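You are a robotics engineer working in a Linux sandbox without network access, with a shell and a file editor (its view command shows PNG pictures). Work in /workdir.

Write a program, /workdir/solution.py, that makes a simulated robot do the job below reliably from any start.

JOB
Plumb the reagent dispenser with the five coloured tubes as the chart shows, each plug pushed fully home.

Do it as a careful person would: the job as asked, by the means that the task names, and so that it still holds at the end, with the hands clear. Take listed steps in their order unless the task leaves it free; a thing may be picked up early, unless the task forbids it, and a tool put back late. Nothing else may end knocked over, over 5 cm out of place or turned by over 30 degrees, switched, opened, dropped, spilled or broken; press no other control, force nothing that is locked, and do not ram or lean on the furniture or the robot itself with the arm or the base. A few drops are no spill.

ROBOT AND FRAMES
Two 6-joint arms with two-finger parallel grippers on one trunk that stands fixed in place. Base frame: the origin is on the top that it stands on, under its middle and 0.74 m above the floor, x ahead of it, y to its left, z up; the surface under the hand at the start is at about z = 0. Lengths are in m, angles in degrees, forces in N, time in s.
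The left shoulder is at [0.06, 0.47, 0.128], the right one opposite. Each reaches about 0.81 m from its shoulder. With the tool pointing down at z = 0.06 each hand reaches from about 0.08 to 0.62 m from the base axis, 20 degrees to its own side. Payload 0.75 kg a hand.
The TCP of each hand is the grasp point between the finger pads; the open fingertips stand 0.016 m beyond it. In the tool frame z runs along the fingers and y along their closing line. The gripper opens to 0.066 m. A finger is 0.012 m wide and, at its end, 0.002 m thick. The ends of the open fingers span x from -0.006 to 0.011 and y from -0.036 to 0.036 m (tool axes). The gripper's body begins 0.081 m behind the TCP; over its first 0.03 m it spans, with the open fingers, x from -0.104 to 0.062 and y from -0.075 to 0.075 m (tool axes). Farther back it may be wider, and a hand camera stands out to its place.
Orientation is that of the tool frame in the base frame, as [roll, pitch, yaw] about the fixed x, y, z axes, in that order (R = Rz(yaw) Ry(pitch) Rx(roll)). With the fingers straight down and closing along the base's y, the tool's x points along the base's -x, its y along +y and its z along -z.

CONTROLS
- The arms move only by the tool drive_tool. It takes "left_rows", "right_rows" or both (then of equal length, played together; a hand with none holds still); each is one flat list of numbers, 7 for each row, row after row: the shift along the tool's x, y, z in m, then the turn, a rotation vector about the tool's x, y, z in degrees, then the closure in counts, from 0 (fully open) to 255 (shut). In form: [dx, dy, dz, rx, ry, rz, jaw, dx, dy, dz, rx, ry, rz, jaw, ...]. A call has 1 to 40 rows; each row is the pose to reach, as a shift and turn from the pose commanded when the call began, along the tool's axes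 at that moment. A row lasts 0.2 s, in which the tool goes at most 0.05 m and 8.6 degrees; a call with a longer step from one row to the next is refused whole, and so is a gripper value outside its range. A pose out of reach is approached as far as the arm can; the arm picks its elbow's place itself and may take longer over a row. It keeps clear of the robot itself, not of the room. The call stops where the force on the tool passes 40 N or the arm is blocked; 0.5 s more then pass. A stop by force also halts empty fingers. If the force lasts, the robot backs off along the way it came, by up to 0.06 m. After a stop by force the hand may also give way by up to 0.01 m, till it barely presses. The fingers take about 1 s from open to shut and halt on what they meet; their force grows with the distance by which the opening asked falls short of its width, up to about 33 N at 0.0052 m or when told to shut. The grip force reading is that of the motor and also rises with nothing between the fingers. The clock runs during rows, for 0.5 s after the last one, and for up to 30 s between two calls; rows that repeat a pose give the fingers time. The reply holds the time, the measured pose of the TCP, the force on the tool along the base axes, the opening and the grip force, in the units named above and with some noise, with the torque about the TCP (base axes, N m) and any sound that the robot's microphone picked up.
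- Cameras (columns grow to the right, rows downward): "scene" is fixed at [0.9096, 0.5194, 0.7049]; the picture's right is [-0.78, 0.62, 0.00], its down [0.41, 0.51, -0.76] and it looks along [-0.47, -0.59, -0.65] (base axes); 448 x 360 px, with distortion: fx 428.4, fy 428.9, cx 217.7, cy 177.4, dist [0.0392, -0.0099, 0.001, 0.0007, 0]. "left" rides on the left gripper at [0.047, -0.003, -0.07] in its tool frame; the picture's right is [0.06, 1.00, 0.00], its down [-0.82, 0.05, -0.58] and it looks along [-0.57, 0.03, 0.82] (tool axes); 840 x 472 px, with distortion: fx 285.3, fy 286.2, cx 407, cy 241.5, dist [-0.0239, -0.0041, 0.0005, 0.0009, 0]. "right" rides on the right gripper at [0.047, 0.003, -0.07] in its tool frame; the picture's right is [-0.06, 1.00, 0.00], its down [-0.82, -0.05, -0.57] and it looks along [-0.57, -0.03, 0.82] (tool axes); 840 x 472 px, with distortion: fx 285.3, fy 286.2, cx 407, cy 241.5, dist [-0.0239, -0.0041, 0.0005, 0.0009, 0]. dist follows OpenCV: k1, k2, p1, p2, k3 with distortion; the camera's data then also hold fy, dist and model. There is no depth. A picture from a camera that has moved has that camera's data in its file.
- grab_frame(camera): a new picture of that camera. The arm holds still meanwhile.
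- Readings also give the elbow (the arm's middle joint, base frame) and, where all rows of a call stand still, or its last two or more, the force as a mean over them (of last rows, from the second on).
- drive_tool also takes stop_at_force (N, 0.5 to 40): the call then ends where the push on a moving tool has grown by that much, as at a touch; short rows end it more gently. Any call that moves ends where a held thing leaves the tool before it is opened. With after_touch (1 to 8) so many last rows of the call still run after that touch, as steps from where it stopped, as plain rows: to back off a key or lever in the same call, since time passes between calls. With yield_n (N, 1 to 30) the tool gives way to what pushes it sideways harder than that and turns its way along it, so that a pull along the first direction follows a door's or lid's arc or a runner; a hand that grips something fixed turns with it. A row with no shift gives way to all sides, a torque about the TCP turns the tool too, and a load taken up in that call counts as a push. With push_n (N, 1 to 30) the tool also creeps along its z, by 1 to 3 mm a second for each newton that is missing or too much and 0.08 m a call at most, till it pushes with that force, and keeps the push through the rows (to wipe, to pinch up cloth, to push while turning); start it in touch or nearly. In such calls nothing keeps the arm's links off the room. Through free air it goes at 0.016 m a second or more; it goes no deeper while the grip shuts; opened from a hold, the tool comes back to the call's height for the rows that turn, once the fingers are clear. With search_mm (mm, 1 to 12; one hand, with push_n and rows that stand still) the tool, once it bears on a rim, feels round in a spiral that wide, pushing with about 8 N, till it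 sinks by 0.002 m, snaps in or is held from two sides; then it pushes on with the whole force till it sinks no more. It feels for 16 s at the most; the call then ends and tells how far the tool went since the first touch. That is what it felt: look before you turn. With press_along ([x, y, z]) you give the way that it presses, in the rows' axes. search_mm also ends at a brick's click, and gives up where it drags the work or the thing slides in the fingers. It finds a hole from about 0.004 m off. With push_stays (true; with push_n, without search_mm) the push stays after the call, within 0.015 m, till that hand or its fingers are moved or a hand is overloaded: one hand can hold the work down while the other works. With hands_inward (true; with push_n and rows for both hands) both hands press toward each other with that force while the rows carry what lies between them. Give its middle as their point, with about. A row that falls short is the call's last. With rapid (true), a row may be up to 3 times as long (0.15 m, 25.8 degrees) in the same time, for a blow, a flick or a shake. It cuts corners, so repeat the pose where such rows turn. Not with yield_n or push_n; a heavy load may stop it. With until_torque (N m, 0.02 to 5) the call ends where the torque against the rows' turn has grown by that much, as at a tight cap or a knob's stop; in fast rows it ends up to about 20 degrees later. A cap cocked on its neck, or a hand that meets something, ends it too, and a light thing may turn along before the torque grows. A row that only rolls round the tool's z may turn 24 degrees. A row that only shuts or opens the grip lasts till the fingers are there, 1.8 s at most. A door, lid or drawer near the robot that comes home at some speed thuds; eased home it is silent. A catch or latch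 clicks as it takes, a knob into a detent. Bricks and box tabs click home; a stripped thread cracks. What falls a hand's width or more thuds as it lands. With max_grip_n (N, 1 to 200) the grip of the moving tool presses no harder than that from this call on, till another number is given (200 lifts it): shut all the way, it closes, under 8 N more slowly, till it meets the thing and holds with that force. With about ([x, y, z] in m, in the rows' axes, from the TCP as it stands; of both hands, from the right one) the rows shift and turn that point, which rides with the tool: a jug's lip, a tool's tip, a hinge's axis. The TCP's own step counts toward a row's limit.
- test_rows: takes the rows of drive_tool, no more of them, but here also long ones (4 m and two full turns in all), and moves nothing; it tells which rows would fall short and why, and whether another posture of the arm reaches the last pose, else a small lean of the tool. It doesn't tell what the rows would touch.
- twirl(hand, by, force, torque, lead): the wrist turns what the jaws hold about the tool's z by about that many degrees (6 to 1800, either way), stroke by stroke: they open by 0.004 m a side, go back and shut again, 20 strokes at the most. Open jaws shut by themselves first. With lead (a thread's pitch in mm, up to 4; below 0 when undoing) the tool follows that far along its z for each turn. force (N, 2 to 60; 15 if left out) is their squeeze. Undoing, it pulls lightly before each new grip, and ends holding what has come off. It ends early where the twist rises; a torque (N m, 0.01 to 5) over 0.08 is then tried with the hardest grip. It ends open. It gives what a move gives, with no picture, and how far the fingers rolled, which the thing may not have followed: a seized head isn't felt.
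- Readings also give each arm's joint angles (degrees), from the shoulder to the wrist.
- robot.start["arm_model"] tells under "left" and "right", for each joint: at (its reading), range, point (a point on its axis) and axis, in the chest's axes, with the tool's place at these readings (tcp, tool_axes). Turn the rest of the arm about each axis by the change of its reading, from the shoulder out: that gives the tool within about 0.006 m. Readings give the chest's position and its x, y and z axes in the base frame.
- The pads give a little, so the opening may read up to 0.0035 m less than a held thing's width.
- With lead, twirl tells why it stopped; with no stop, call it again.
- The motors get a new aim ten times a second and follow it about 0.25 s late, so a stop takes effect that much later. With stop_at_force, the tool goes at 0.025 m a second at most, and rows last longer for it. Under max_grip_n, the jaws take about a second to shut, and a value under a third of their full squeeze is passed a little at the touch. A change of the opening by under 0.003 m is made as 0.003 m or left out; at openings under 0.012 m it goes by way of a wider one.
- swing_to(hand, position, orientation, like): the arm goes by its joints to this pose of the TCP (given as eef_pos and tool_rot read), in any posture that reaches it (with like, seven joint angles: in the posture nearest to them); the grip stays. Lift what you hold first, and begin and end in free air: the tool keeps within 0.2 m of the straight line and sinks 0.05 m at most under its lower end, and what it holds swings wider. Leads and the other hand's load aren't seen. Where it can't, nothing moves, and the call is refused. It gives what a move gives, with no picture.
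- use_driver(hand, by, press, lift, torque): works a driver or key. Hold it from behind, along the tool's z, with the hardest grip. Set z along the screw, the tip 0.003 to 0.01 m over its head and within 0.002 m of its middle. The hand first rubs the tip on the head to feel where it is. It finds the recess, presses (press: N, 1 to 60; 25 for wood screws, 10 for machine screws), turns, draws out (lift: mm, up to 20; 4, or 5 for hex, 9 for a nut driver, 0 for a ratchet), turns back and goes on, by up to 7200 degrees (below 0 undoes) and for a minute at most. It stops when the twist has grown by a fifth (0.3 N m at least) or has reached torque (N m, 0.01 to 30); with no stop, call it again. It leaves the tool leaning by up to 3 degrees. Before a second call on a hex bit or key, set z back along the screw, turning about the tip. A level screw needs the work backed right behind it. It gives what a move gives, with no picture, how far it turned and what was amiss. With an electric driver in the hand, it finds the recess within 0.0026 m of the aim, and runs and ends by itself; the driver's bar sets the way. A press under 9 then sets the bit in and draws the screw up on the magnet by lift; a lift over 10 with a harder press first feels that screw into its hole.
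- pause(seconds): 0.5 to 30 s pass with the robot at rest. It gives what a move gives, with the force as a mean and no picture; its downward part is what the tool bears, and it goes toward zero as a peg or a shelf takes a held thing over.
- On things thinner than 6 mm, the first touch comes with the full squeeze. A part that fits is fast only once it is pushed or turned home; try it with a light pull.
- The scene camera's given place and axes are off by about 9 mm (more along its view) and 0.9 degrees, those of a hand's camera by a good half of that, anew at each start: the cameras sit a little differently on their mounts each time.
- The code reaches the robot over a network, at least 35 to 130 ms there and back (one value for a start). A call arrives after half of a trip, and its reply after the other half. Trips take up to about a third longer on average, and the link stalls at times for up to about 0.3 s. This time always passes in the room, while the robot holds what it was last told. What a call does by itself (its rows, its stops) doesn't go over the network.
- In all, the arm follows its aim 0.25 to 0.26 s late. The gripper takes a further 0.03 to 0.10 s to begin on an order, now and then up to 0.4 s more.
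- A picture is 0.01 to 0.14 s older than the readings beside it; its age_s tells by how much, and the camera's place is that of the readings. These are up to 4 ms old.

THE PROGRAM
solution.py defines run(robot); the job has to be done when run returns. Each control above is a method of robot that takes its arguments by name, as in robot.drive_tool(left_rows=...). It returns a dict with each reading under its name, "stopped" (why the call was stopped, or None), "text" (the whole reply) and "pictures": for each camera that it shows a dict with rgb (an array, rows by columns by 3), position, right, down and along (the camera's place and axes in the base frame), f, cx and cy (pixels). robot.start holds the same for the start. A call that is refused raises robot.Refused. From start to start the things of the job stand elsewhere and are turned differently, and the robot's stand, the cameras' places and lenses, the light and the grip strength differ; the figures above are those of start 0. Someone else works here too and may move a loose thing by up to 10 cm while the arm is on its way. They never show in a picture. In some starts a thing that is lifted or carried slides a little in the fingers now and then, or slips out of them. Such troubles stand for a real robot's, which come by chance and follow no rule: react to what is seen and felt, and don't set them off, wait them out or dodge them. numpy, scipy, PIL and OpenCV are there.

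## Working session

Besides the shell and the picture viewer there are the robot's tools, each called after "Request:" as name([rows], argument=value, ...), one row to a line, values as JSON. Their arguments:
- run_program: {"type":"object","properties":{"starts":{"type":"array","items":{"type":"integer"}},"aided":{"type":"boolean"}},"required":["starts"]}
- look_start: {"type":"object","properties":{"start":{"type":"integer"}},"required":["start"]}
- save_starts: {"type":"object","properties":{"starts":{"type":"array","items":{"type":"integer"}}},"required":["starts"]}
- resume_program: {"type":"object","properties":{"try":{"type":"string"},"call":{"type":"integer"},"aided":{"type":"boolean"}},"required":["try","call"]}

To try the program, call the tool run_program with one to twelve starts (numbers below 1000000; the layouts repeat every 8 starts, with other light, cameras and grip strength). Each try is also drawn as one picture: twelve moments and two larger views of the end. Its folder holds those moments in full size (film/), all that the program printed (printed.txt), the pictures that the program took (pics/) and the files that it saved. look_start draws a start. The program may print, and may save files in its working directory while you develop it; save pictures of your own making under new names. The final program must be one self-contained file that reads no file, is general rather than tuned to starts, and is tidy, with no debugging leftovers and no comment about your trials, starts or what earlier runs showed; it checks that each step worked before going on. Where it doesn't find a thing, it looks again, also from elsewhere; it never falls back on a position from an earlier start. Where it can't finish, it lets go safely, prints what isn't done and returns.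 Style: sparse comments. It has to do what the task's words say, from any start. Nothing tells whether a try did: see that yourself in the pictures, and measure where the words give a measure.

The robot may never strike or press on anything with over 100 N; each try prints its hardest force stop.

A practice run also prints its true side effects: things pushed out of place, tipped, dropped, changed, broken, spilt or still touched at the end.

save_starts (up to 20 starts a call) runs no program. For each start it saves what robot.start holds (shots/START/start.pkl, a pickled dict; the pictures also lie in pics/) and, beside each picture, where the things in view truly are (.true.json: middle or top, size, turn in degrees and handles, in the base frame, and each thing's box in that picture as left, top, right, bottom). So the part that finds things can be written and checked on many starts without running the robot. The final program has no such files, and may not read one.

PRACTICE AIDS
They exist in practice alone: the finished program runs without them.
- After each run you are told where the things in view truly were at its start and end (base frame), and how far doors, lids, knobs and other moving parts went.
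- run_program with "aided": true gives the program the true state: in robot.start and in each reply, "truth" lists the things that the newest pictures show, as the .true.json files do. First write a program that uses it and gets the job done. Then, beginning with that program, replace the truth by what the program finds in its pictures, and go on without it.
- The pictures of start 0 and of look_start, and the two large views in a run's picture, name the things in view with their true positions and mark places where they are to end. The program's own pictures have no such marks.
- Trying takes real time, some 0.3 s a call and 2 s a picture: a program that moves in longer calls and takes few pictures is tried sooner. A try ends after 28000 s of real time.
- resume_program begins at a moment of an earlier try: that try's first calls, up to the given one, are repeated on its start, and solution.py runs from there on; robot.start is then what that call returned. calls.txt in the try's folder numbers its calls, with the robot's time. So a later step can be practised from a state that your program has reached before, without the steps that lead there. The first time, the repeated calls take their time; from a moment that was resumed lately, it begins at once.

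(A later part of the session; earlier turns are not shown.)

View /workdir/tmp/m.png

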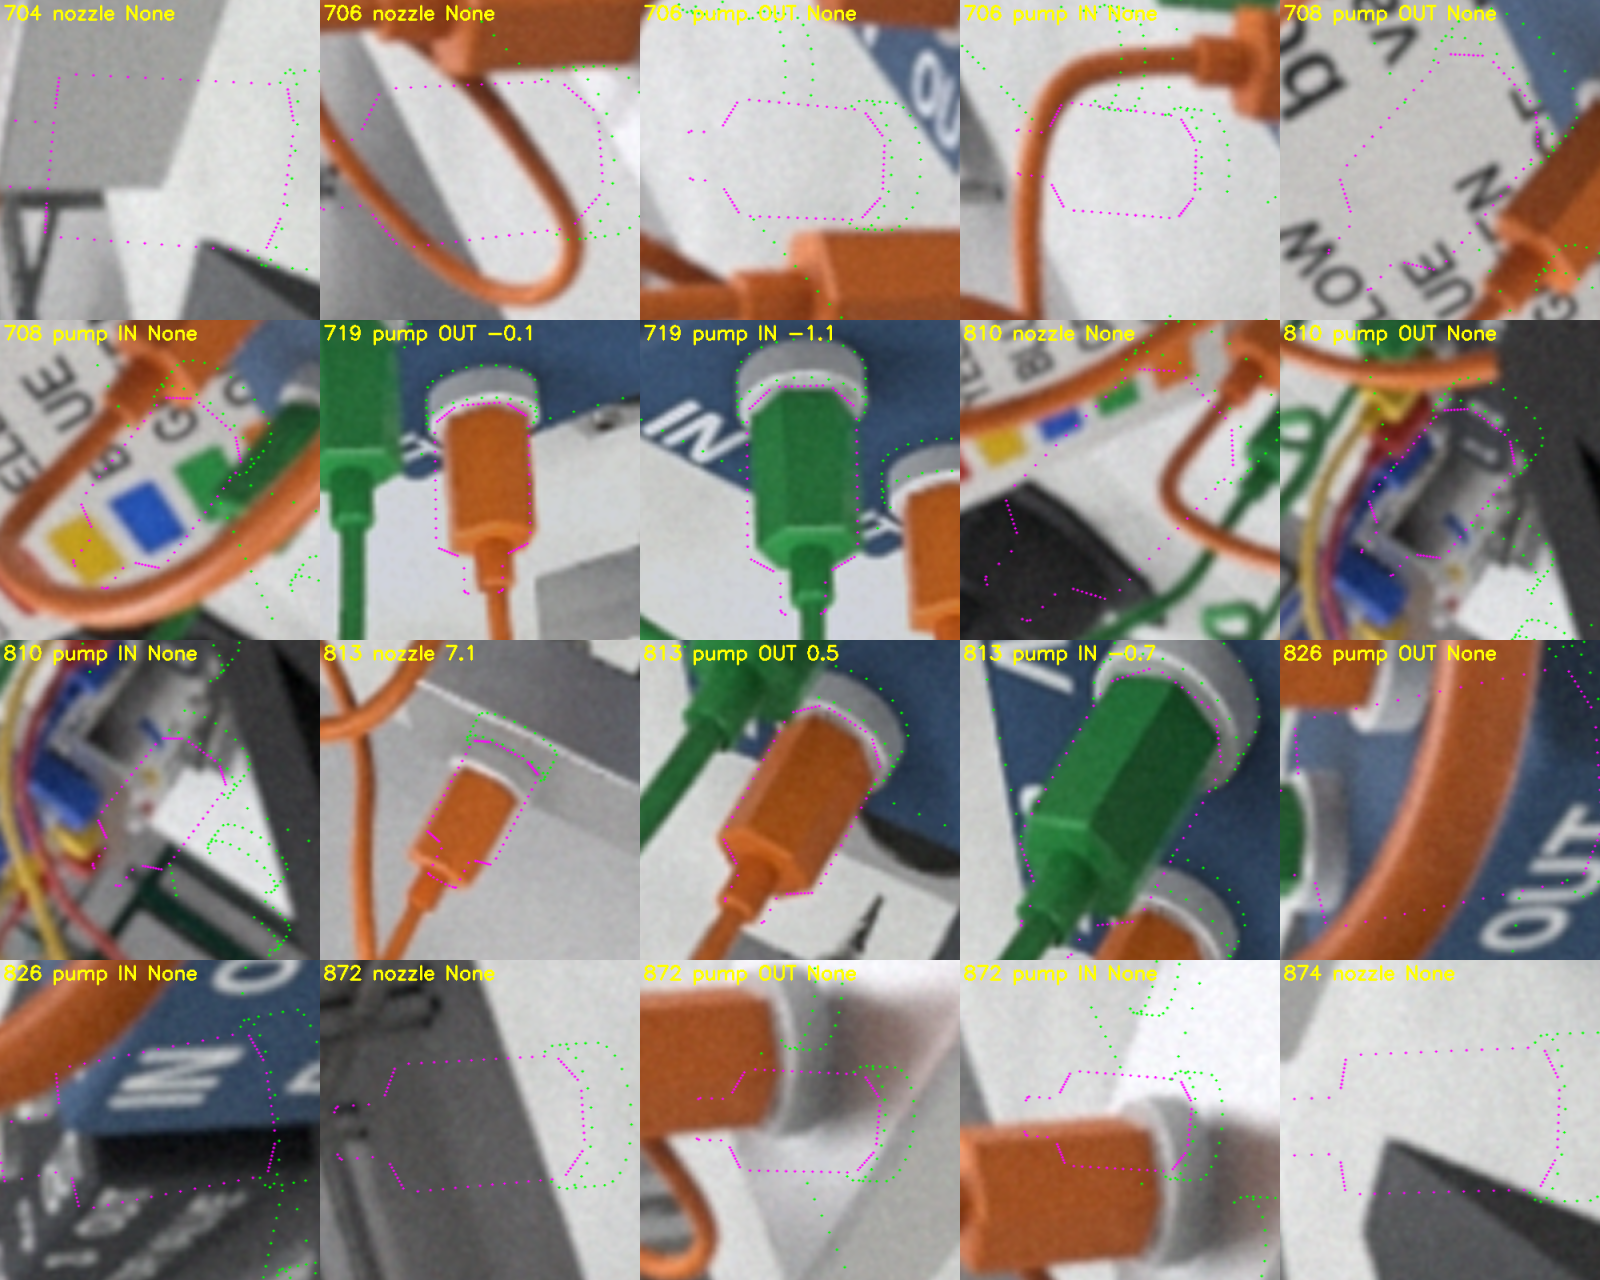

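```bash
cd /workdir; ls; cmp solution.py tmp/solution_v13.py && echo same; wc -l src/*.py solution.py; cat src/p9_job.py
```

```text
__pycache__
build.py
dev
pics
runs
shots
solution.py
src
start0
stub.sh
tmp
same
   329 src/p1_geom.py
    44 src/p2_model.py
   410 src/p3_vision.py
   267 src/p4_plugs.py
   239 src/p5_arm.py
   194 src/p6_room.py
   238 src/p7_survey.py
   250 src/p8_plan.py
   671 src/p9_job.py
  2642 solution.py
  5284 total


# ---------------------------------------------------------------- the job

PROBES = 0.001 * np.array([(1.3, 0), (2.9, 0), (-0.3, 0), (1.6, 0), (4.2, 0), (-1.6, 0), (1.6, 1.5), (1.6, -1.5), (3.2, 0)])
FORCES = (8, 11, 14, 17, 20, 23, 26)
PLUG_GAP = (0.0115, 0.0175)
CATCHING_GAP = 0.036


class Tube:
    """What is known of one tube; `ports` tells which arm takes which port, in their order."""

    def __init__(self, colour, ports, plugs):
        self.colour, self.ports = colour, ports
        self.missed, self.way_back, self.regrips, self.afresh, self.may_be_wound = [], [], 0, False, False
        a, b = (mouth(port) for port in ports.values())
        self.middle = (a + b) / 2
        self.place = plugs[0].frame.p if plugs else self.middle * [0, 1, 0] + [0.14, 0, 0]
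        self.length = 0.23 + 0.77 * abs(a[1] - b[1])
        self.between_tails, self.tether = self.length - 2 * norm(TAIL), self.length - 0.1

    def partner(self, port):
        return next(other for other in self.ports.values() if other != port)

    def arm_for(self, port):
        return next(arm for arm, own in self.ports.items() if own == port)


class Job:
    def __init__(self, robot):
        self.link = Link(robot)
        self.arms = [Arm(self.link, side) for side in SIDES]
        self.room = Room(self.arms)
        self.survey, self.planner = Survey(self.link, self.room), Planner(self.room)
        self.tubes, self.unsure = [], {}

    # ---- taking hold and letting go

    def grab(self, arm, plug):
        expected = arm.tool.inverse() @ plug.frame
        arm.grip(0)
        if not PLUG_GAP[0] < arm.gap < PLUG_GAP[1]:
            raise Trouble("the fingers did not close on the plug")
        arm.held = Plug(plug.colour, plug_frame(expected.p * [1, 0, 1], expected.R[:, 2] * [1, 0, 1], expected.R[:, 0]))
        arm.leans = [arm.held.lean]

    def close_in(self, arm, plug, frame, grasp, last=0.02):
        """From a stand-off, homes in on the plug by eye and takes it; the last look is from `last` metres back."""
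        first = None
        for back in (0.05, 0.02, last, last, last):
            arm.settle((frame @ grasp).back(back), 0.002, 1 if back else 2)
            before, plug = plug, follow_plug(plug, arm.look())
            if plug is None or (plug.lying and (norm(plug.frame.p - before.frame.p) > 0.009 or angle(plug.axis, before.axis) > 20)):
                raise Trouble("the plug is no longer where it was")
            first = first or plug
            if norm(plug.frame.p - first.frame.p) > 0.035:
                raise Trouble("the plug moves away from the hand")
            frame = plug_frame(plug.frame.p, plug.axis * [1, 1, not plug.lying], frame.R[:, 0])
            frame = frame if plug.lying else within_reach(arm, frame, grasp)
            if back == last and norm(plug.frame.p - before.frame.p) < 0.004:
                break
        arm.settle(frame @ grasp, tries=2)
        self.grab(arm, plug)

    @staticmethod
    def inspect(arm):
        """Measures how the plug sits in the fingers, unless it is hidden; returns the picture."""
        view, colour = arm.look(), arm.held.colour
        if arm.gap < PLUG_GAP[0]:
            raise Trouble("the plug slipped out of the fingers")
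        own = view.at(arm.mount)
        own.mask = np.zeros_like(view.mask)
        fit = fit_held(own, arm.held)
        if fit.match > 0.37:
            # The camera sees the plug side on, so one picture can misjudge its lean.
            plug = Plug(colour, fit.frame)
            arm.leans = arm.leans[-2:] + [plug.lean]
            arm.held = Plug(colour, refine_plug([own], colour, plug.tipped(np.median(arm.leans)).frame, 0.003, 1, (3, 2, 2), True).frame)
        return view

    def takers(self, tube):
        """The port for which each arm would take a loose plug of the tube."""
        seated = self.seated(tube)
        if not seated:
            return tube.ports
        port = tube.partner(seated[0])
        return {arm: port for arm in self.arms if arm is tube.arm_for(port) or self.planner.seat_room(arm, grasp_pose(), port, seated[0]) > 0.003}

    def suits(self, tube, arm, grasp, well=False):
        """Whether the arm can plug in what it holds with this grasp; `well` asks for about as good a grasp as any."""
        port = self.takers(tube).get(arm)
        if port is None:
            return False
        spare, best = (self.planner.seat_room(arm, one, port, tube.partner(port)) for one in (grasp, grasp_pose()))
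        return spare > -0.001 and (not well or (41 < angle(grasp.R[:, 2], UP) < 68 and spare > min(0.002, best - 0.004)))

    def ways_to_pick(self, tube, plugs):
        ways, takers = [], self.takers(tube)
        for arm, plug in itertools.product(self.arms, plugs):
            others = [Post((0, 0), BODY_RADIUS, (-0.012, 0.02), p.frame) for p in plugs if p is not plug]
            missed = sum(norm(plug.frame.p - place) < 0.015 for place in tube.missed)
            port = takers.get(arm) or next(iter(takers.values()))
            for cost, frame, grasp in self.planner.grasps_for(arm, plug, port, tube.partner(port), others=others)[:8]:
                ways.append((cost + missed * (2 + 2 * self.room.random.random()), arm, plug, frame, grasp))
        return sorted(ways, key=lambda way: way[0])

    def fetch(self, tube, plug):
        """Draws in a plug that lies too far out for a proper grasp, pinching it whichever way a hand can; tells whether one could."""
        for arm, start, end in self.planner.pulls(plug)[:4]:
            self.survey.make_way(arm)
            path = self.room.route({arm: arm.chain.solve(start.shifted(0.04 * UP))})
            if path is not None:
                arm.grip(WIDE)
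                follow([arm], path)
                arm.settle(start, 0.002, 2)
                arm.grip(0)
                tube.place = end.out(PAD)
                arm.slide(end, 0.01)
                arm.grip(WIDE)
                arm.slide(end.shifted(0.04 * UP))
                return True
        return False

    def pick(self, tube, choosy=False):
        """Takes a loose plug of the tube; when `choosy`, only if it is soon found and can be gripped well enough to be plugged in."""
        ways, seated = [], self.seated(tube)
        for plugs in itertools.islice(self.survey.search(tube.colour, tube.place), 4 if choosy else None):
            if seated and plugs:
                plugs = plugs[:1]
                self.room.thicket.span(tube.colour, self.anchors(tube) + [plugs[0].frame.out(TAIL)], tube.between_tails)
                for view in self.survey.views:
                    self.room.thicket.carve(view, self.room.screens())
            if ways := self.ways_to_pick(tube, plugs):
                break
            if not choosy and any(self.fetch(tube, plug) for plug in plugs if plug.lying and plug.frame.p[0] > 0.15):
                return
        ways = [way for way in ways if not choosy or self.suits(tube, way[1], way[-1])]
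        for _, arm, plug, frame, grasp in ways[:4]:
            self.survey.make_way(arm)
            path = self.room.route({arm: arm.chain.solve((frame @ grasp).back(0.05))})
            if path is not None:
                break
        else:
            raise Trouble("no loose plug within reach")
        self.room.thicket.drop(tube.colour)
        tube.place = plug.frame.p
        tube.missed.append(plug.frame.p)
        sides = finger_room(frame, [other for other in plugs if other is not plug]) if grasp.R[1, 1] ** 2 > 0.99 else (OPEN / 2,) * 2
        arm.grip(sum(sides))
        follow([arm], path)
        self.close_in(arm, plug, frame, grasp.shifted([0, (sides[1] - sides[0]) / 2, 0]))
        tube.missed.pop()
        arm.slide(arm.tool.back(0.02).shifted(0.02 * UP))
        self.inspect(arm)

    def unwound(self, tube, limits, paths):
        """A test for paths while each plug is held or seated: the tube stays slack, and leads to no hand's camera side nor behind it."""
        postures = dict(zip(self.holders(), np.broadcast_arrays(*(paths.get(arm, arm.q) for arm in self.holders()))))
        ends = [arm.tail(q) for arm, q in postures.items()] + self.anchors(tube)
        span = norm(ends[0] - ends[1])
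        spare = [max(tube.tether - 0.019 * len(self.seated(tube)), span[0]) + 0.004 - span]
        for (arm, q), far_end in zip(postures.items(), ends[::-1]):
            lead = unit((arm.chain.tool(q).inverse() @ Pose(far_end)).p)[:, [0, 2]] * [1, -1]
            most = np.maximum(lead[-1], lead[0] - 4 * (span[0] - span[:, None])) + 0.05
            spare.append(0.1 * (np.maximum(limits, most) - lead).min(1))
        return np.min(spare, 0)

    def reins(self, tube):
        """Tests for the paths of a plug whose partner is seated, the strictest first."""
        return [functools.partial(self.unwound, tube, limits) for limits in ((0.5, 0.35), (1, 0.55), (1, 1))]

    @staticmethod
    def over_table(arm, paths):
        """A test for paths on which a tube that trails from the hand comes down between the dispenser and the table's edge."""
        tails = arm.tail(paths[arm])
        off = np.abs(tails[:, 0] - 0.12)
        return np.maximum((off[[0, -1]] + 0.004 - 0.15 * norm(tails[:, None] - tails[[0, -1]])).max(1), 0.04) - off

    def lay_down(self, tube, arm):
        """Puts the held plug on the table, so that it can be gripped well from there; one whose partner is seated may be left hanging."""
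        anchors = self.anchors(tube)
        self.give_way(tube, self.room.other(arm))
        if not anchors and arm.tool.p[2] < 0.8 * tube.length:
            with contextlib.suppress(Trouble):
                self.dangle(tube, arm)
        origin, stretch = (anchors[0], 0.55) if anchors else (tube.place, 0.8)
        tools = self.planner.resting_poses(arm, self.takers(tube), origin, stretch * tube.length, self.survey.litter)
        tools = [tool for tool in tools if all(norm((tool @ arm.held.frame).out(TAIL) - end) < tube.tether - 0.025 for end in anchors)]
        tests = self.reins(tube) if anchors else [functools.partial(self.over_table, arm), None]
        for test, tool in itertools.product(tests, tools[:10]):
            path = self.room.route({arm: arm.chain.solve(tool.shifted(0.03 * UP))}, leeway=test, effort=150)
            if path is not None:
                creep([arm], path) if anchors else follow([arm], path, 0.025)
                arm.settle(tool, 0.002, 2)
                break
        else:
            if not anchors:
                raise Trouble("no room to lay the plug down")
        tube.place = arm.tool.out(PAD) * [1, 1, 0]
        self.let_go(arm)
        self.withdraw(arm)

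    def start_over(self, tube, arm, stuck):
        """Lays the loose tube down to take it afresh; by its other plug, if this one has led nowhere."""
        swap = stuck or tube.regrips > 2
        tube.regrips, tube.afresh = 0 if swap else tube.regrips + 1, False
        self.lay_down(tube, arm)
        if swap:
            tube.missed.append(tube.place + BODY_FLAT * UP)

    def loosen(self, tube):
        """Goes back to where the tube hung, and lets go of its lower plug."""
        if tube.way_back:
            path, tube.way_back = np.array(tube.way_back), []
            follow(list(tube.ports), path, 0.025)
        lower = min(self.arms, key=lambda arm: arm.tool.p[2])
        tube.place = lower.tool.out(PAD)
        tube.missed.append(tube.place)
        self.let_go(lower)

    @staticmethod
    def let_go(arm):
        arm.grip(0.027)
        arm.slide(arm.tool.back(0.035), 0.012)

    def ways_out(self, arm, aside):
        """Paths by which the hand may step aside by so much and draw back, the straightest and clearest first."""
        ways, start = [], arm.tool.shifted(aside * arm.tool.R[:, 1] + 0.6 * abs(aside) * UP)
        for k, (back, up) in enumerate(((0.07, 0), (0.06, 0.025), (0.045, 0.05), (0.03, 0.07), (0, 0.08))):
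            path = np.vstack([arm.chain.solve(line) for line in (arm.tool.line_to(start), start.line_to(start.back(back).shifted(up * UP)))])
            if arm.chain.slack(path).min() > -2 and self.room.clearance(arm, path).min() > min(self.room.clearance(arm, arm.q) - 0.002, 0.005):
                ways.append((0.3 * k + 100 * self.room.brush(arm, path).sum(-1).mean(), path[:, None]))
        return [path for _, path in sorted(ways, key=lambda way: way[0])]

    def withdraw(self, arm):
        """Draws the hand out from under the tube that it has let go of; narrowed fingers shed a loop that lies round one of them."""
        arm.grip(0.008)
        ways = [path for aside in (0, 0.035, -0.035) for path in self.ways_out(arm, aside)[:1]]
        for path in ways:
            with contextlib.suppress(Trouble):
                creep([arm], path)
                return
        if ways:
            raise Trouble("the hand does not come free of the tube")

    def give_way(self, tube, arm):
        """Parks the empty hand without taking it through the tube."""
        ends = self.anchors(tube) + [other.tail(other.q) for other in self.holders()]
        if len(ends) == 2:
            self.room.thicket.span(tube.colour, ends, tube.between_tails)
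        elif self.holders():
            self.room.thicket.span(tube.colour, [ends[0], tube.place], norm(ends[0] - tube.place) + 0.01)
        try:
            self.survey.park(arm)
        finally:
            if len(self.seated(tube)) < 2:
                self.room.thicket.drop(tube.colour)

    # ---- getting the second plug into the other hand

    def plugging_posture(self, tube, arm):
        port = tube.ports[arm]
        return arm.chain.solve(self.planner.best_seat(arm, port, grasp_pose(), tube.partner(port))[0] @ grasp_pose())

    def present(self, tube, holder, rotations, offsets):
        """Holds the tube so that its free plug hangs where the other hand can get at it."""
        near = self.plugging_posture(tube, self.room.other(holder))
        for tool, place in self.planner.hanging_holds(holder, rotations, offsets, tube.middle, near, tube.missed)[:6]:
            q = holder.chain.solve(tool)
            if self.room.route({holder: q}, 0.03) is not None:
                if len(rise := self.planner.steep_way(holder, q, tube.length)):
                    follow([holder], rise[:, None], 0.025)
                self.room.go({holder: q}, 0.025, margin=0.03)
                tube.place = place
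                return
        raise Trouble("no room to let the tube hang")

    def dangle(self, tube, holder):
        g = grid(yaw=np.arange(-120, 121, 15), pitch=(-15, 0, 15, 30, 50), roll=np.arange(0, 360, 30))
        rotations = rz(g["yaw"]) @ ry(90 + g["pitch"]) @ rz(g["roll"])
< truncated lines 306-370 >
...ffset)
        else:
            raise Trouble("the free plug is out of reach")
        path, frame, grasp = way
        catcher.grip(CATCHING_GAP)
        follow([catcher], path)
        try:
            self.close_in(catcher, plug, frame, grasp, last=0)
        except Trouble:
            catcher.grip(CATCHING_GAP)
            catcher.slide(catcher.tool.back(0.05))
            raise

    def catch(self, tube, holder):
        """Lets the tube hang from one hand and takes its free plug with the other."""
        catcher, tube.way_back = self.room.other(holder), []
        self.give_way(tube, catcher)
        self.dangle(tube, holder)
        try:
            self.take_hanging(tube, holder, catcher)
        except Trouble:
            tube.missed.append(tube.place)
            self.survey.make_way(holder)
            raise
        finally:
            self.room.hanging = []
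        for arm in self.arms:
            self.inspect(arm)
        tube.tether = max(norm(holder.tail(holder.q) - catcher.tail(catcher.q)), 0.6 * tube.length)

    # ---- plugging in

    def carry(self, tube, first):
        """Takes the first arm's plug over its port, while the other hand follows with its own as near as it may."""
        second, port = self.room.other(first), tube.ports[first]
        later = tube.partner(port)
        seat, _ = self.planner.best_seat(first, port, first.grasp, later, first.q)
        hover = (seat @ first.grasp).shifted(HOVER * UP)
        busy = first.chain.solve(Pose([hover.p + 0.02 * UP, hover.p - HOVER * UP, hover.back(0.06).p], [hover.R] * 3))

        postures = self.planner.waiting_postures(second, later, port, busy, tube.tether)
        for limits, drag, count in (((0.15, 0.3), 0.0005, 4), ((0.5, 0.35), 0.0005, 4), ((0.5, 0.45), 0.0015, 3), ((1, 1), 0.0015, 5)):
            for q in postures[:count]:
                path = self.room.route({first: busy[0], second: q}, leeway=functools.partial(self.unwound, tube, limits), most_drag=drag)
                if path is not None:
                    creep([first, second], path)
                    tube.way_back[:0] = list(path[::-1])
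                    return seat
        raise Trouble("no clear way to the ports")

    def follow_on(self, tube, arm, port):
        """Takes the second plug of a tube over its port."""
        seat, _ = self.planner.best_seat(arm, port, arm.grasp, tube.partner(port), arm.q)
        for drag, test in itertools.product((0.0005, 0.0015), self.reins(tube)):
            path = self.room.route({arm: arm.chain.solve((seat @ arm.grasp).shifted((HOVER + 0.02) * UP))}, leeway=test, most_drag=drag)
            if path is not None:
                creep([arm], path)
                return seat
        raise Trouble("no clear way to the port")

    def locate(self, arm, port):
        """What has to be put before the arm's poses to make them true near this port."""
        view = self.inspect(arm)
        body = Post((0, 0), BODY_RADIUS + 0.001, (-0.02, BODY_HALF + 0.001))
        nose = Post((0, 0), NOSE.radius + 0.001, (0, NOSE.z[1] + 0.001))
        fit = sight_port(view, port, self.room.plugged, [part.placed(arm.tool @ arm.held.frame) for part in (body, nose)])
        return fit.frame @ view.pose.inverse() if fit.found > 14 else Pose()

    def align(self, arm, port, seat):
        """Brings the plug's nose over the bore by eye; returns the seat and the tool's pose for it, as the arm's readings have them."""
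        home = seat @ arm.grasp
        for attempt in range(5):
            arm.settle(home.shifted(HOVER * UP), 0.001, 2)
            goal = self.locate(arm, port).inverse() @ seat
            tilt = (goal @ arm.grasp).step_to(arm.tool)[3:]
            # The plug has some play between the pads, so the last of its tilt is only halved.
            tip = goal.out(NOSE.z[1] * UP)
            home = Pose(tip, turn(tilt * (0.5 if attempt else 0))) @ (goal @ arm.grasp).shifted(-tip)
            miss = (arm.tool @ arm.held.frame).out(NOSE.z[1] * UP) - tip - HOVER * UP
            if norm(miss) < 0.0035 and norm(tilt) < np.radians(4 + 1.5 * attempt):
                return goal, home
        raise Trouble(f"the plug could not be lined up with {port}")

    @staticmethod
    def height(arm, goal):
        return (arm.tool @ arm.held.frame).p[2] - goal.p[2]

    def find_bore(self, arm, port, seat):
        """Feels for the bore with light pushes till the nose is in it; returns the seat as the arm's own readings have it."""
        for attempt, (ahead, aside) in enumerate(PROBES):
            if attempt % 3 == 0:
                arm.leans = arm.leans[-1:] if attempt else arm.leans
                goal, aligned = self.align(arm, port, seat)
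            home = aligned.shifted(goal.R @ [-ahead, aside, 0])
            arm.settle(home.shifted(0.013 * UP), 0.0007, 2)
            arm.press(home.shifted(0.01 * UP), 1)
            arm.press(home.shifted(0.0085 * UP), 4)
            if 0.0082 < self.height(arm, goal) < 0.0102:
                arm.press(home.shifted(0.0075 * UP), 7)
            if self.height(arm, goal) < 0.0082:
                self.inspect(arm)
                if angle(arm.tool.R @ arm.held.axis, -UP) > 18:
                    raise Trouble("the plug has tipped in the fingers")
                if self.height(arm, goal) < 0.0092:
                    return goal
        raise Trouble(f"the bore of {port} was not found")

    def insert(self, tube, arm, port, seat):
        self.link.heard, tube.place = "", mouth(port) * [0, 1, 0] + [0.06, 0, 0]
        try:
            goal = self.find_bore(arm, port, seat)
        except Trouble:
            arm.slide(arm.tool.shifted(0.02 * UP))
            raise
        self.room.plugged[port], self.unsure[port] = tube.colour, arm
        self.push_home(arm, port, goal, fresh=True)

    def push_home(self, arm, port, goal, fresh=False):
        """Pushes ever harder till one push after the snap, lets go and checks by eye; a plug that is `fresh` in its port has to snap."""
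        home = goal @ arm.grasp
        home = home.shifted((arm.tool.p - home.p) * [1, 1, 0])
        try:
            for force in FORCES:
                last = "snap" in self.link.heard
                arm.press(home.shifted(max(self.height(arm, goal) - 0.003, -0.001) * UP), force)
                if last or self.height(arm, goal) < -0.004:
                    break
            arm.press(arm.tool, 0)
        finally:
            self.let_go(arm)
        height, _ = self.examine(arm, port)
        self.withdraw(arm)
        snapped = "snap" in self.link.heard
        if not (snapped if height is None else height < PROUD and (snapped or not fresh)):
            raise Trouble(f"the plug in {port} is not home")
        del self.unsure[port]

    def examine(self, arm, port):
        """How far the plug in the port is from home (None if unseen), and the correction for the arm's poses."""
        view = arm.look()
        true = view.at(sight_port(view, port, self.room.plugged, []).frame)
        return standing_height(true, port, self.room.plugged[port]), true.pose @ view.pose.inverse()

    def retake(self, tube, arm, port):
        """Grips the plug that is in the port; returns its seat as the arm's own readings have it."""
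        seat, _ = self.planner.best_seat(arm, port, grasp_pose(), tube.partner(port), arm.q)
        if not self.room.other(arm).held:
            self.survey.make_way(arm)
        arm.grip(0.027)
        self.room.go({arm: arm.chain.solve((seat @ grasp_pose()).back(0.04))})
        height, correction = self.examine(arm, port)
        goal = correction.inverse() @ seat
        plug = Plug(tube.colour, goal.shifted(max(height or 0, 0) * UP))
        arm.settle((plug.frame @ grasp_pose()).back(0.015), 0.002, 1)
        arm.settle(plug.frame @ grasp_pose(), tries=2)
        try:
            self.grab(arm, plug)
        except Trouble:
            if height is None and arm.gap < PLUG_GAP[0]:
                self.forget(port)
            self.let_go(arm)
            raise
        self.link.heard = ""
        return goal

    def forget(self, port):
        del self.room.plugged[port]
        self.unsure.pop(port, None)

    def unplug(self, tube, arm, port):
        if port.startswith("bottle"):
            raise Trouble(f"pulling the plug would lift {port}")
        goal = self.retake(tube, arm, port)
        self.unsure[port], start = arm, arm.tool
        for force in FORCES:
            arm.press(start.shifted((self.height(arm, goal) + 0.003) * UP), -force)
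            if self.height(arm, goal) > 0.008:
                break
        else:
            self.let_go(arm)
            raise Trouble(f"the plug in {port} does not come out")
        self.forget(port)
        arm.slide(start.shifted(0.035 * UP), 0.01)
        self.inspect(arm)

    # ---- the course of the work

    def seated(self, tube):
        return [port for port in tube.ports.values() if port in self.room.plugged]

    def anchors(self, tube):
        """Where the tube leaves its seated plugs."""
        return [seat_frame(port, 0).out(TAIL) for port in self.seated(tube)]

    def holders(self):
        return [arm for arm in self.arms if arm.held]

    def done(self, tube):
        return all(port in self.room.plugged and port not in self.unsure for port in tube.ports.values())

    def advance(self, tube, stuck):
        """Does the next step for the tube from whatever state it is in; when `stuck` there, goes a step back instead."""
        seated, holders, first = self.seated(tube), self.holders(), next(iter(tube.ports))
        unsure = [port for port in seated if port in self.unsure]
        poor = [arm for arm in holders if stuck or not self.suits(tube, arm, arm.grasp, not seated and tube.regrips < 2)]
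        if unsure and not stuck:
            self.push_home(self.unsure[unsure[0]], unsure[0], self.retake(tube, self.unsure[unsure[0]], unsure[0]))
        elif unsure:
            self.unplug(tube, self.unsure.pop(unsure[0]), unsure[0])
        elif seated and poor:
            self.lay_down(tube, holders[0])
        elif seated and holders:
            self.give_way(tube, self.room.other(holders[0]))
            port = tube.partner(seated[0])
            self.insert(tube, holders[0], port, self.follow_on(tube, holders[0], port))
        elif seated and stuck and not seated[0].startswith("bottle"):
            self.unplug(tube, tube.arm_for(seated[0]), seated[0])
        elif not holders:
            self.pick(tube, choosy=bool(seated) and not seated[0].startswith("bottle"))
        elif len(holders) == 2 and poor:
            failed_at_port, tube.regrips = stuck and tube.way_back, tube.regrips + 1
            self.loosen(tube)
            tube.afresh = bool(failed_at_port and first.held) or tube.regrips > 2
        elif len(holders) == 2:
            self.insert(tube, first, tube.ports[first], self.carry(tube, first))
        elif poor or tube.afresh:
            self.start_over(tube, holders[0], stuck)
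        else:
            self.catch(tube, holders[0])

    def recover(self, tube):
        """Notes which hands have lost their plugs, and opens them."""
        self.room.hanging, tube.may_be_wound = [], tube.may_be_wound or bool(self.holders())
        self.room.part()
        if len(self.seated(tube)) < 2:
            self.room.thicket.drop(tube.colour)
        for arm in self.arms:
            if arm.jaw == 255 and not (arm.held and arm.gap > PLUG_GAP[0]):
                with contextlib.suppress(Trouble):
                    arm.grip(OPEN)

    def plumb(self, tube):
        failures, setbacks, tube.regrips = collections.Counter(), 0, 0
        for _ in range(30):
            if self.done(tube) or setbacks >= 12:
                break
            state = len(self.seated(tube)), len(self.holders()), sum(port in self.unsure for port in tube.ports.values())
            stuck = failures[state] >= (5 if state == (0, 1, 0) else 2)
            try:
                self.advance(tube, stuck)
                failures[state] = 0
            except Trouble as trouble:
                print(f"{tube.colour} tube: {trouble}")
                failures[state], setbacks = 0 if stuck else failures[state] + 1, setbacks + 1
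                self.recover(tube)
        self.clear_hands(tube)

    def clear_hands(self, tube):
        with contextlib.suppress(Trouble):
            if len(self.holders()) == 2:
                self.loosen(tube)
            for arm in self.holders():
                self.lay_down(tube, arm)
        for arm in self.holders():
            with contextlib.suppress(Trouble):
                arm.grip(OPEN)
        for arm in self.arms + self.arms:
            with contextlib.suppress(Trouble):
                self.give_way(tube, arm)

    def trace(self):
        """Learns anew where the fitted tubes run."""
        for tube in self.tubes:
            self.room.thicket.drop(tube.colour)
            if len(self.seated(tube)) == 2:
                self.room.thicket.span(tube.colour, self.anchors(tube), tube.between_tails)
        with contextlib.suppress(Trouble):
            self.survey.trace()

    def check_ports(self):
        """Marks as unsure the plugs that aren't seen to be home; it is stricter after a tug."""
        limit, self.link.tugged = CLEARLY_HOME if self.link.tugged else HOME, False
        for port, height in self.survey.gauge().items():
            if height > limit:
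                self.unsure[port] = next(tube.arm_for(port) for tube in self.tubes if port in tube.ports.values())

    def prepare(self):
        for last in (False, False, True):
            try:
                wanted = self.survey.begin()
                break
            except Trouble:
                if last:
                    raise
        plugs, stacked = self.survey.find_tubes()
        self.tubes = [Tube(colour, ports, plugs[colour]) for colour, ports in self.planner.schedule(wanted, plugs, stacked)]

    def work(self):
        self.prepare()
        for _ in range(3):
            for tube in self.tubes:
                if not self.done(tube):
                    self.plumb(tube)
                    self.trace()
            self.check_ports()
            if all(self.done(tube) for tube in self.tubes) and not self.link.tugged:
                return

    def retire(self):
        for tube in self.tubes:
            if any(arm.held.colour == tube.colour for arm in self.holders()):
                self.clear_hands(tube)
        for arm in self.arms + self.arms:
            with contextlib.suppress(Trouble):
                self.survey.park(arm)


def run(robot):
    job = Job(robot)
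    try:
        job.work()
    except (Trouble, ValueError, IndexError) as trouble:
        print(f"Stopped: {trouble}")
    job.retire()
    missing = [colour for colour in COLOURS if not any(tube.colour == colour and job.done(tube) for tube in job.tubes)]
    print(f"Not plumbed: {', '.join(missing)}" if missing else "All five tubes are plumbed.")
```

```bash
cd /workdir; cat src/p7_survey.py; sed -n 300,375p src/p9_job.py
```

```text
# ---------------------------------------------------------------- getting to know the bench

CLEARLY_HOME, HOME, PROUD = 0.0006, 0.001, 0.0015


class Survey:
    """Finds the dispenser, the chart and the tubes, and calibrates the arms on the way."""

    def __init__(self, link, room):
        self.link, self.room, self.views, self.decoys = link, room, [], {}

    @staticmethod
    def parked(arm):
        return arm.nominal.solve(Pose((0.36, 0.44 if arm.side == "left" else -0.44, 0.26), ry(170)))

    def park(self, arm):
        if np.abs(self.parked(arm) - arm.q).max() > 5:
            self.room.go({arm: self.parked(arm)}, drags=(0.0005, 0.0015, 1.0))

    def view(self, arm, postures):
        """A picture from the first of the postures that the arm can get to, or None."""
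        for q in postures[:4]:
            with contextlib.suppress(Trouble):
                self.room.go({arm: q}, drags=(0.0005,))
                arm.grip(FULL_GAP)
                return arm.look()
        return None

    def make_way(self, arm):
        """Parks the other arm, if it can."""
        with contextlib.suppress(Trouble):
            self.park(self.room.other(arm))

    @staticmethod
    def new_postures(arm, postures, eyes=None):
        """The postures, first those that are far from these eyes, or else from the arm's earlier sightings."""
        if eyes is None:
            novelty = cdist(postures, [q for q, _, _ in arm.sightings]).min(1) / 60
        else:
            novelty = cdist((arm.chain.tool(postures) @ arm.mount).p, eyes + [9 * UP]).min(1) / 0.15
        return postures[np.argsort(-np.minimum(novelty, 1), kind="stable")]

    def first_sight(self, arm):
        """Looks for the dispenser, first where the arm believes it to be."""
        side = 0.08 if arm.side == "left" else -0.12
        elsewhere = [self.room.base.out((x, y + side, 0.06)) for y in (0, -side) for x in (0.25, 0.4, 0.12)]
        for target in [np.array([0, side, 0.06]), np.array([0.02, 0, 0.06])] + elsewhere:
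            postures = self.room.viewpoints(arm, target, (0.27, 0.34), (60, 90), count=3000)
            view = self.view(arm, postures[np.abs(arm.chain.tool(postures).R[:, 1, 1]) > 0.85])
            if view is None:
                continue
            base = arm.chain.shoulder @ arm.nominal.shoulder.inverse()
            frame, score = find_dispenser(view.at(base.inverse() @ view.pose))
            if score > 12:
                arm.stand_in(frame)
                view.pose = arm.tool @ arm.mount
                if arm.sight(view):
                    return
                arm.stand_in(base.inverse())
        raise Trouble("the dispenser was not found")

    def calibrate(self, arm):
        self.first_sight(arm)
        side = 1 if arm.side == "left" else -1
        for x, y in itertools.islice(itertools.cycle(((0, 0), (0.03, 0.15), (0.08, 0.04), (0.08, 0.14))), 10):
            target = np.array([x, side * y - 0.03, 0.12 if side * y < -0.06 and x < 0.05 else 0.065])
            view = self.view(arm, self.new_postures(arm, self.room.viewpoints(arm, target, (0.24, 0.32), (60, 90))))
            if view is not None and arm.sight(view):
                self.views.append(view)
            if len(arm.sightings) >= 5:
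                return
        raise Trouble("the dispenser could not be seen well enough")

    def study_chart(self, arm, scene):
        """Finds the chart and returns what it says."""
        views = list(self.views)
        frame, score = find_chart(views + [scene], Pose((-0.25, 0.05, 0)), 0.25)
        for attempt in range(8):
            target = frame.out(on_chart([self.room.random.uniform(-0.1, 0.1) if attempt else -0.03], [0.17]))[0]
            if score < 12 and attempt % 2:
                target = np.array([-0.25, self.room.random.uniform(-0.15, 0.2), 0.15])
            if attempt in (3, 6):
                arm = self.room.other(arm)
                self.make_way(arm)
            far = 0.12 - target[0]
            postures = self.room.viewpoints(arm, target, (far, far + 0.15), (10, 60), (130, 230), 6000)
            view = self.view(arm, self.new_postures(arm, postures, [view.pose.p for view in views[len(self.views):]]))
            if view is None:
                continue
            views.append(view)
            frame, score = find_chart(views, Pose((-0.25, 0.05, 0)), 0.25)
            wanted = read_chart(views, frame)
            if wanted:
                self.room.chart = [part.placed(frame) for part in CHART]
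                for colour, swatch in zip(COLOURS, frame.out(on_chart([KEY_ACROSS] * len(KEY_UP), KEY_UP))):
                    caps = [mouth(port) - 0.013 * UP for port in wanted[colour] if port.startswith("bottle")]
                    self.decoys[colour] = [(swatch, 0.025)] + [(cap, CAP_RADIUS) for cap in caps]
                return wanted
        raise Trouble("the chart could not be read")

    def begin(self):
        """Returns the two ports of each colour."""
        left, right = self.room.arms
        frame, _ = find_dispenser(View(self.link.robot.start["pictures"]["scene"]))
        for arm in self.room.arms:
            arm.stand_in(frame)
        for arm in self.room.arms:
            self.park(arm)
        scene = self.link.picture("scene")
        frame, _ = find_dispenser(scene)
        for arm in self.room.arms:
            arm.stand_in(frame)
        self.calibrate(left)
        self.park(left)
        right.stand_in(self.room.base.inverse())
        self.calibrate(right)
        return self.study_chart(right, scene.at(self.room.base @ scene.pose))

    def find_tubes(self):
        """Returns the plugs of each colour, and the pairs of colours of which the first had better be taken before the second."""
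        g = grid(x=np.arange(0.08, 0.23, 0.03), y=np.arange(-0.42, 0.37, 0.03))
        views = self.views + list(self.cover(lambda: np.c_[g["x"], g["y"], 0 * g["x"]], self.views, (55, 90), 0.07))
        plugs, self.views = {colour: self.plugs_in(views, colour) for colour in COLOURS}, []
        votes = collections.Counter(pair for view in views for pair, count in crossings(view, self.room.screens()).items() if count >= 5)
        outermost = {colour: max([0] + [plug.frame.p[0] for plug in found]) for colour, found in plugs.items()}
        return plugs, [(a, b) for a, b in votes if votes[a, b] > 1 and (votes[b, a] < 2 or outermost[a] > outermost[b])]

    def plugs_in(self, views, colour):
        seated = [(seat_frame(port, 0).p, 0.012) for port, fitted in self.room.plugged.items() if fitted == colour]
        return find_plugs(views, colour, self.room.on_bench, self.room.screens(), self.decoys[colour] + seated)[:2]

    def look_at(self, target, earlier):
        """A picture of the target by the nearer arm, from elsewhere than the earlier views; None if there's no way."""
        for arm in sorted(self.room.arms, key=lambda a: norm(a.chain.shoulder.p - target)):
            self.make_way(arm)
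            postures = self.room.viewpoints(arm, target, (0.22, 0.32), (50, 90), count=2500)
            view = self.view(arm, self.new_postures(arm, postures, [view.pose.p for view in earlier]))
            if view is not None:
                return view
        return None

    def search(self, colour, guess):
        """Looks over the bench, first around the guess; yields the loose plugs of the colour as the pictures come."""
        spots = [np.array([x, y, 0.01]) for x in (0.14, -0.06) for y in (-0.33, -0.11, 0.11, 0.33)]
        views = []
        for target in [guess, guess] + sorted(spots, key=lambda spot: norm(spot - guess)):
            view = self.look_at(target, views)
            if view is not None:
                views = self.views = views[-2:] + [view]
                if len(views) > 1:
                    yield self.plugs_in(views, colour)

    def litter(self, places):
        """The share of the table around each place that was covered with tubes at the last search."""
        g = grid(x=np.arange(-30, 31, 2), y=np.arange(-30, 31, 2), z=(3,))
        points = places[:, None] * [1, 1, 0] + 0.001 * np.c_[g["x"], g["y"], g["z"]]
        shares = [np.zeros(len(places))]
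        for view in self.views:
            uv = view.project(points)
            shares.append(np.mean(view.shows(uv) & np.any([sample(view.layer(colour), uv) > 0.5 for colour in COLOURS], 0), 1))
        return np.max(shares, 0)

    def best_view(self, targets, distances, steepness, gain, least):
        """A picture of one of the targets for which `gain` is greatest; None if that stays under `least`."""
        options = []
        for arm, target in itertools.product(self.room.arms, targets):
            postures = self.room.viewpoints(arm, target, distances, steepness, count=4000)
            other = self.room.other(arm)
            effort = np.abs(other.q - self.parked(other)).max() / 1000
            options += [(gain(arm.outlook(q)) / (1 + effort + np.abs(q - arm.q).max() / 1000), arm, q) for q in postures[::len(postures) // 40 + 1]]
        for _, arm, q in sorted((option for option in options if option[0] > least), key=lambda option: -option[0])[:4]:
            self.make_way(arm)
            view = self.view(arm, [q])
            if view is not None:
                return view
        return None

    def cover(self, spots, earlier, steepness, least):
        """Yields pictures that, with the earlier ones, show from several sides the places that `spots` gives."""
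        views, screens = list(earlier), self.room.screens()
        for _ in range(8):
            points = spots()
            points = points[self.room.random.permutation(len(points))[:300]]
            if len(points) < 30:
                return
            sights = [(in_sight(view, points, screens), unit(points - view.pose.p)) for view in views]
            need = 0.55 ** sum((seen for seen, _ in sights), np.zeros(len(points)))

            def gain(view):
                rays = unit(points - view.pose.p)
                fresh = np.min([need] + [need * np.where(seen, norm(np.cross(rays, old)) / 0.6, 1) for seen, old in sights], 0)
                return np.mean(fresh * in_sight(view, points, [RACK]))

            view = self.best_view([np.average(points, 0, need), *points[np.argsort(-need)[:2]]], (0.24, 0.36), steepness, gain, least)
            if view is None:
                return
            views.append(view)
            yield view

    def trace(self):
        """Looks at the fitted tubes, to learn where they run."""
        thicket = self.room.thicket
        for view in self.cover(lambda: np.vstack([np.zeros((0, 3)), *thicket.cells.values()]), [], (20, 90), 0.14):
            thicket.carve(view, self.room.screens())

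    def measure(self, ports, distances, steepest, doubt):
        """How high at least the plugs stand in these ports, for those that can be seen from so near and so low down."""
        readings, eyes, screens = {port: [] for port in ports}, collections.defaultdict(list), self.room.screens()

        def worth(view, port):
            middle = seat_frame(port, 0).p
            toward = view.pose.p - middle
            front = middle + 0.012 * unit(toward * [1, 1, 0]) + np.array([[-0.008], [0.008]]) * UP
            new = all(angle(toward, eye - middle) > 20 for eye in eyes[port])
            plain = self.room.thicket.distance(np.linspace(middle + 0.035 * unit(toward), view.pose.p, 15)).min() > 0.003
            along_row = abs(toward[1]) > 2 * abs(toward[0])
            seen = in_sight(view, front, screens, distances[1] + 0.01).all() and angle(toward, UP) > 88 - steepest
            return new * seen * (1.3 - 0.38 * norm(toward) / distances[1] - 0.6 * (along_row or not plain))

        tries = collections.Counter()
        while pending := [port for port, heights in readings.items() if tries[port] < 4 and len(heights) < 3 and not 0 < len(heights) == sum(h < CLEARLY_HOME for h in heights)]:
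            tries[pending[0]] += 1
            view = self.best_view([seat_frame(pending[0], 0).p], distances, (0, steepest),
                                  lambda outlook: worth(outlook, pending[0]) and sum(worth(outlook, port) for port in pending), 0.1)
            for port in [port for port in pending if view is not None and worth(view, port)]:
                eyes[port].append(view.pose.p)
                height = standing_height(view.at(sight_port(view, port, self.room.plugged, []).frame), port, self.room.plugged[port])
                # No plug can be lower than home: such a reading has mistaken the collar's rim for its foot.
                if height is None or height > -PROUD - doubt:
                    readings[port].append(np.inf if height is None else height - doubt)
        return {port: np.median(heights) for port, heights in readings.items() if heights}

    def gauge(self):
        """How high the plugs stand in their ports: seen from close by, or else more roughly from farther off."""
        heights = self.measure(self.room.plugged, (0.12, 0.19), 30, 0)
        return {**heights, **self.measure([port for port in self.room.plugged if port not in heights], (0.17, 0.29), 55, 0.0015)}
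    def still_view(self, arm, view, colour):
        """Waits till the tube has stopped swinging; returns a picture from where the arm is."""
        for seconds in (0.5, 8, 8, 8, 8):
            self.link.wait(seconds)
            before, view = view, arm.look()
            if np.sum((view.layer(colour) > 0.6) & (before.gaps(colour) > 2.5)) < 25:
                break
        return view

    def spot_hanging(self, tube, catcher, place, near):
        """The plug that hangs near this place, and the course of its tube."""
        holder = self.room.other(catcher)
        top = holder.tail(holder.q)
        tools, cost = self.planner.catch_costs(catcher, place, near)
        best = tools[np.argmin(cost)]
        facing, views = heading(best.R[:, 2]), []
        self.room.hanging = [Post(place[:2], 0.05, (0, top[2]))]
        for wide, rise in ((40, 0), (45, 0), (60, 0), (90, 0.08), (180, 0.08)):
            postures = self.room.viewpoints(catcher, place + rise * UP, (0.2, 0.27), (20, 55), (facing - wide, facing + wide), 4000, catcher.chain.solve(best), wide)
            eyes = [view.pose.p for view in views] + [9 * UP]
            view = self.survey.view(catcher, postures[cdist((catcher.chain.tool(postures) @ catcher.mount).p, eyes).min(1) > 0.07])
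            if view is not None:
                views = views[-2:] + [view if views else self.still_view(catcher, view, tube.colour)]
                for plug in self.survey.plugs_in(views, tube.colour) if views[1:] else []:
                    hangs = norm(plug.frame.p - top) < tube.length and plug.frame.p[2] < top[2] - 0.06
                    if hangs and (rise or norm((plug.frame.p - place)[:2]) < 0.1):
                        self.room.hanging = []
                        return plug, hanging_tube(views, plug, top)
        raise Trouble("the free plug was not found")

    def take_hanging(self, tube, holder, catcher):
        port, near = tube.ports[catcher], self.plugging_posture(tube, catcher)
        for good in (4.5, 7, np.inf):
            plug, cord = self.spot_hanging(tube, catcher, tube.place, near)
            slack_or_taut = Cord(np.vstack([cord.points, np.linspace(plug.frame.out(TAIL), holder.tail(holder.q), 40)]))
            ways = [] if plug.lying else self.planner.grasps_for(catcher, plug, port, tube.partner(port), cord=slack_or_taut, near=near)
            self.room.hanging = [cord, Post(plug.frame.p[:2], 0.012, (0, plug.frame.p[2]))]
            paths = ((self.room.route({catcher: catcher.chain.solve((frame @ grasp).back(0.05))}), frame, grasp) for cost, frame, grasp in ways[:4] if cost < good)
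            if way := next((way for way in paths if way[0] is not None), None):
                break
            if norm((plug.frame.p - holder.tool.p)[:2]) > 0.12:
                raise Trouble("the hanging tube has caught on something")
            turns = rz(np.arange(-45, 46, 15))
            offset = plug.frame.p - holder.tool.p - 0.03 * UP * (plug.frame.p[2] < 0.03)
            self.survey.park(catcher)
            self.room.hanging = []
            self.present(tube, holder, turns @ holder.tool.R, turns @ offset)
        else:
            raise Trouble("the free plug is out of reach")
        path, frame, grasp = way
        catcher.grip(CATCHING_GAP)
        follow([catcher], path)
        try:
            self.close_in(catcher, plug, frame, grasp, last=0)
        except Trouble:
            catcher.grip(CATCHING_GAP)
            catcher.slide(catcher.tool.back(0.05))
            raise

    def catch(self, tube, holder):
        """Lets the tube hang from one hand and takes its free plug with the other."""
        catcher, tube.way_back = self.room.other(holder), []
        self.give_way(tube, catcher)
        self.dangle(tube, holder)
        try:
            self.take_hanging(tube, holder, catcher)
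        except Trouble:
            tube.missed.append(tube.place)
            self.survey.make_way(holder)
            raise
        finally:
            self.room.hanging = []
        for arm in self.arms:
            self.inspect(arm)
        tube.tether = max(norm(holder.tail(holder.q) - catcher.tail(catcher.q)), 0.6 * tube.length)
```

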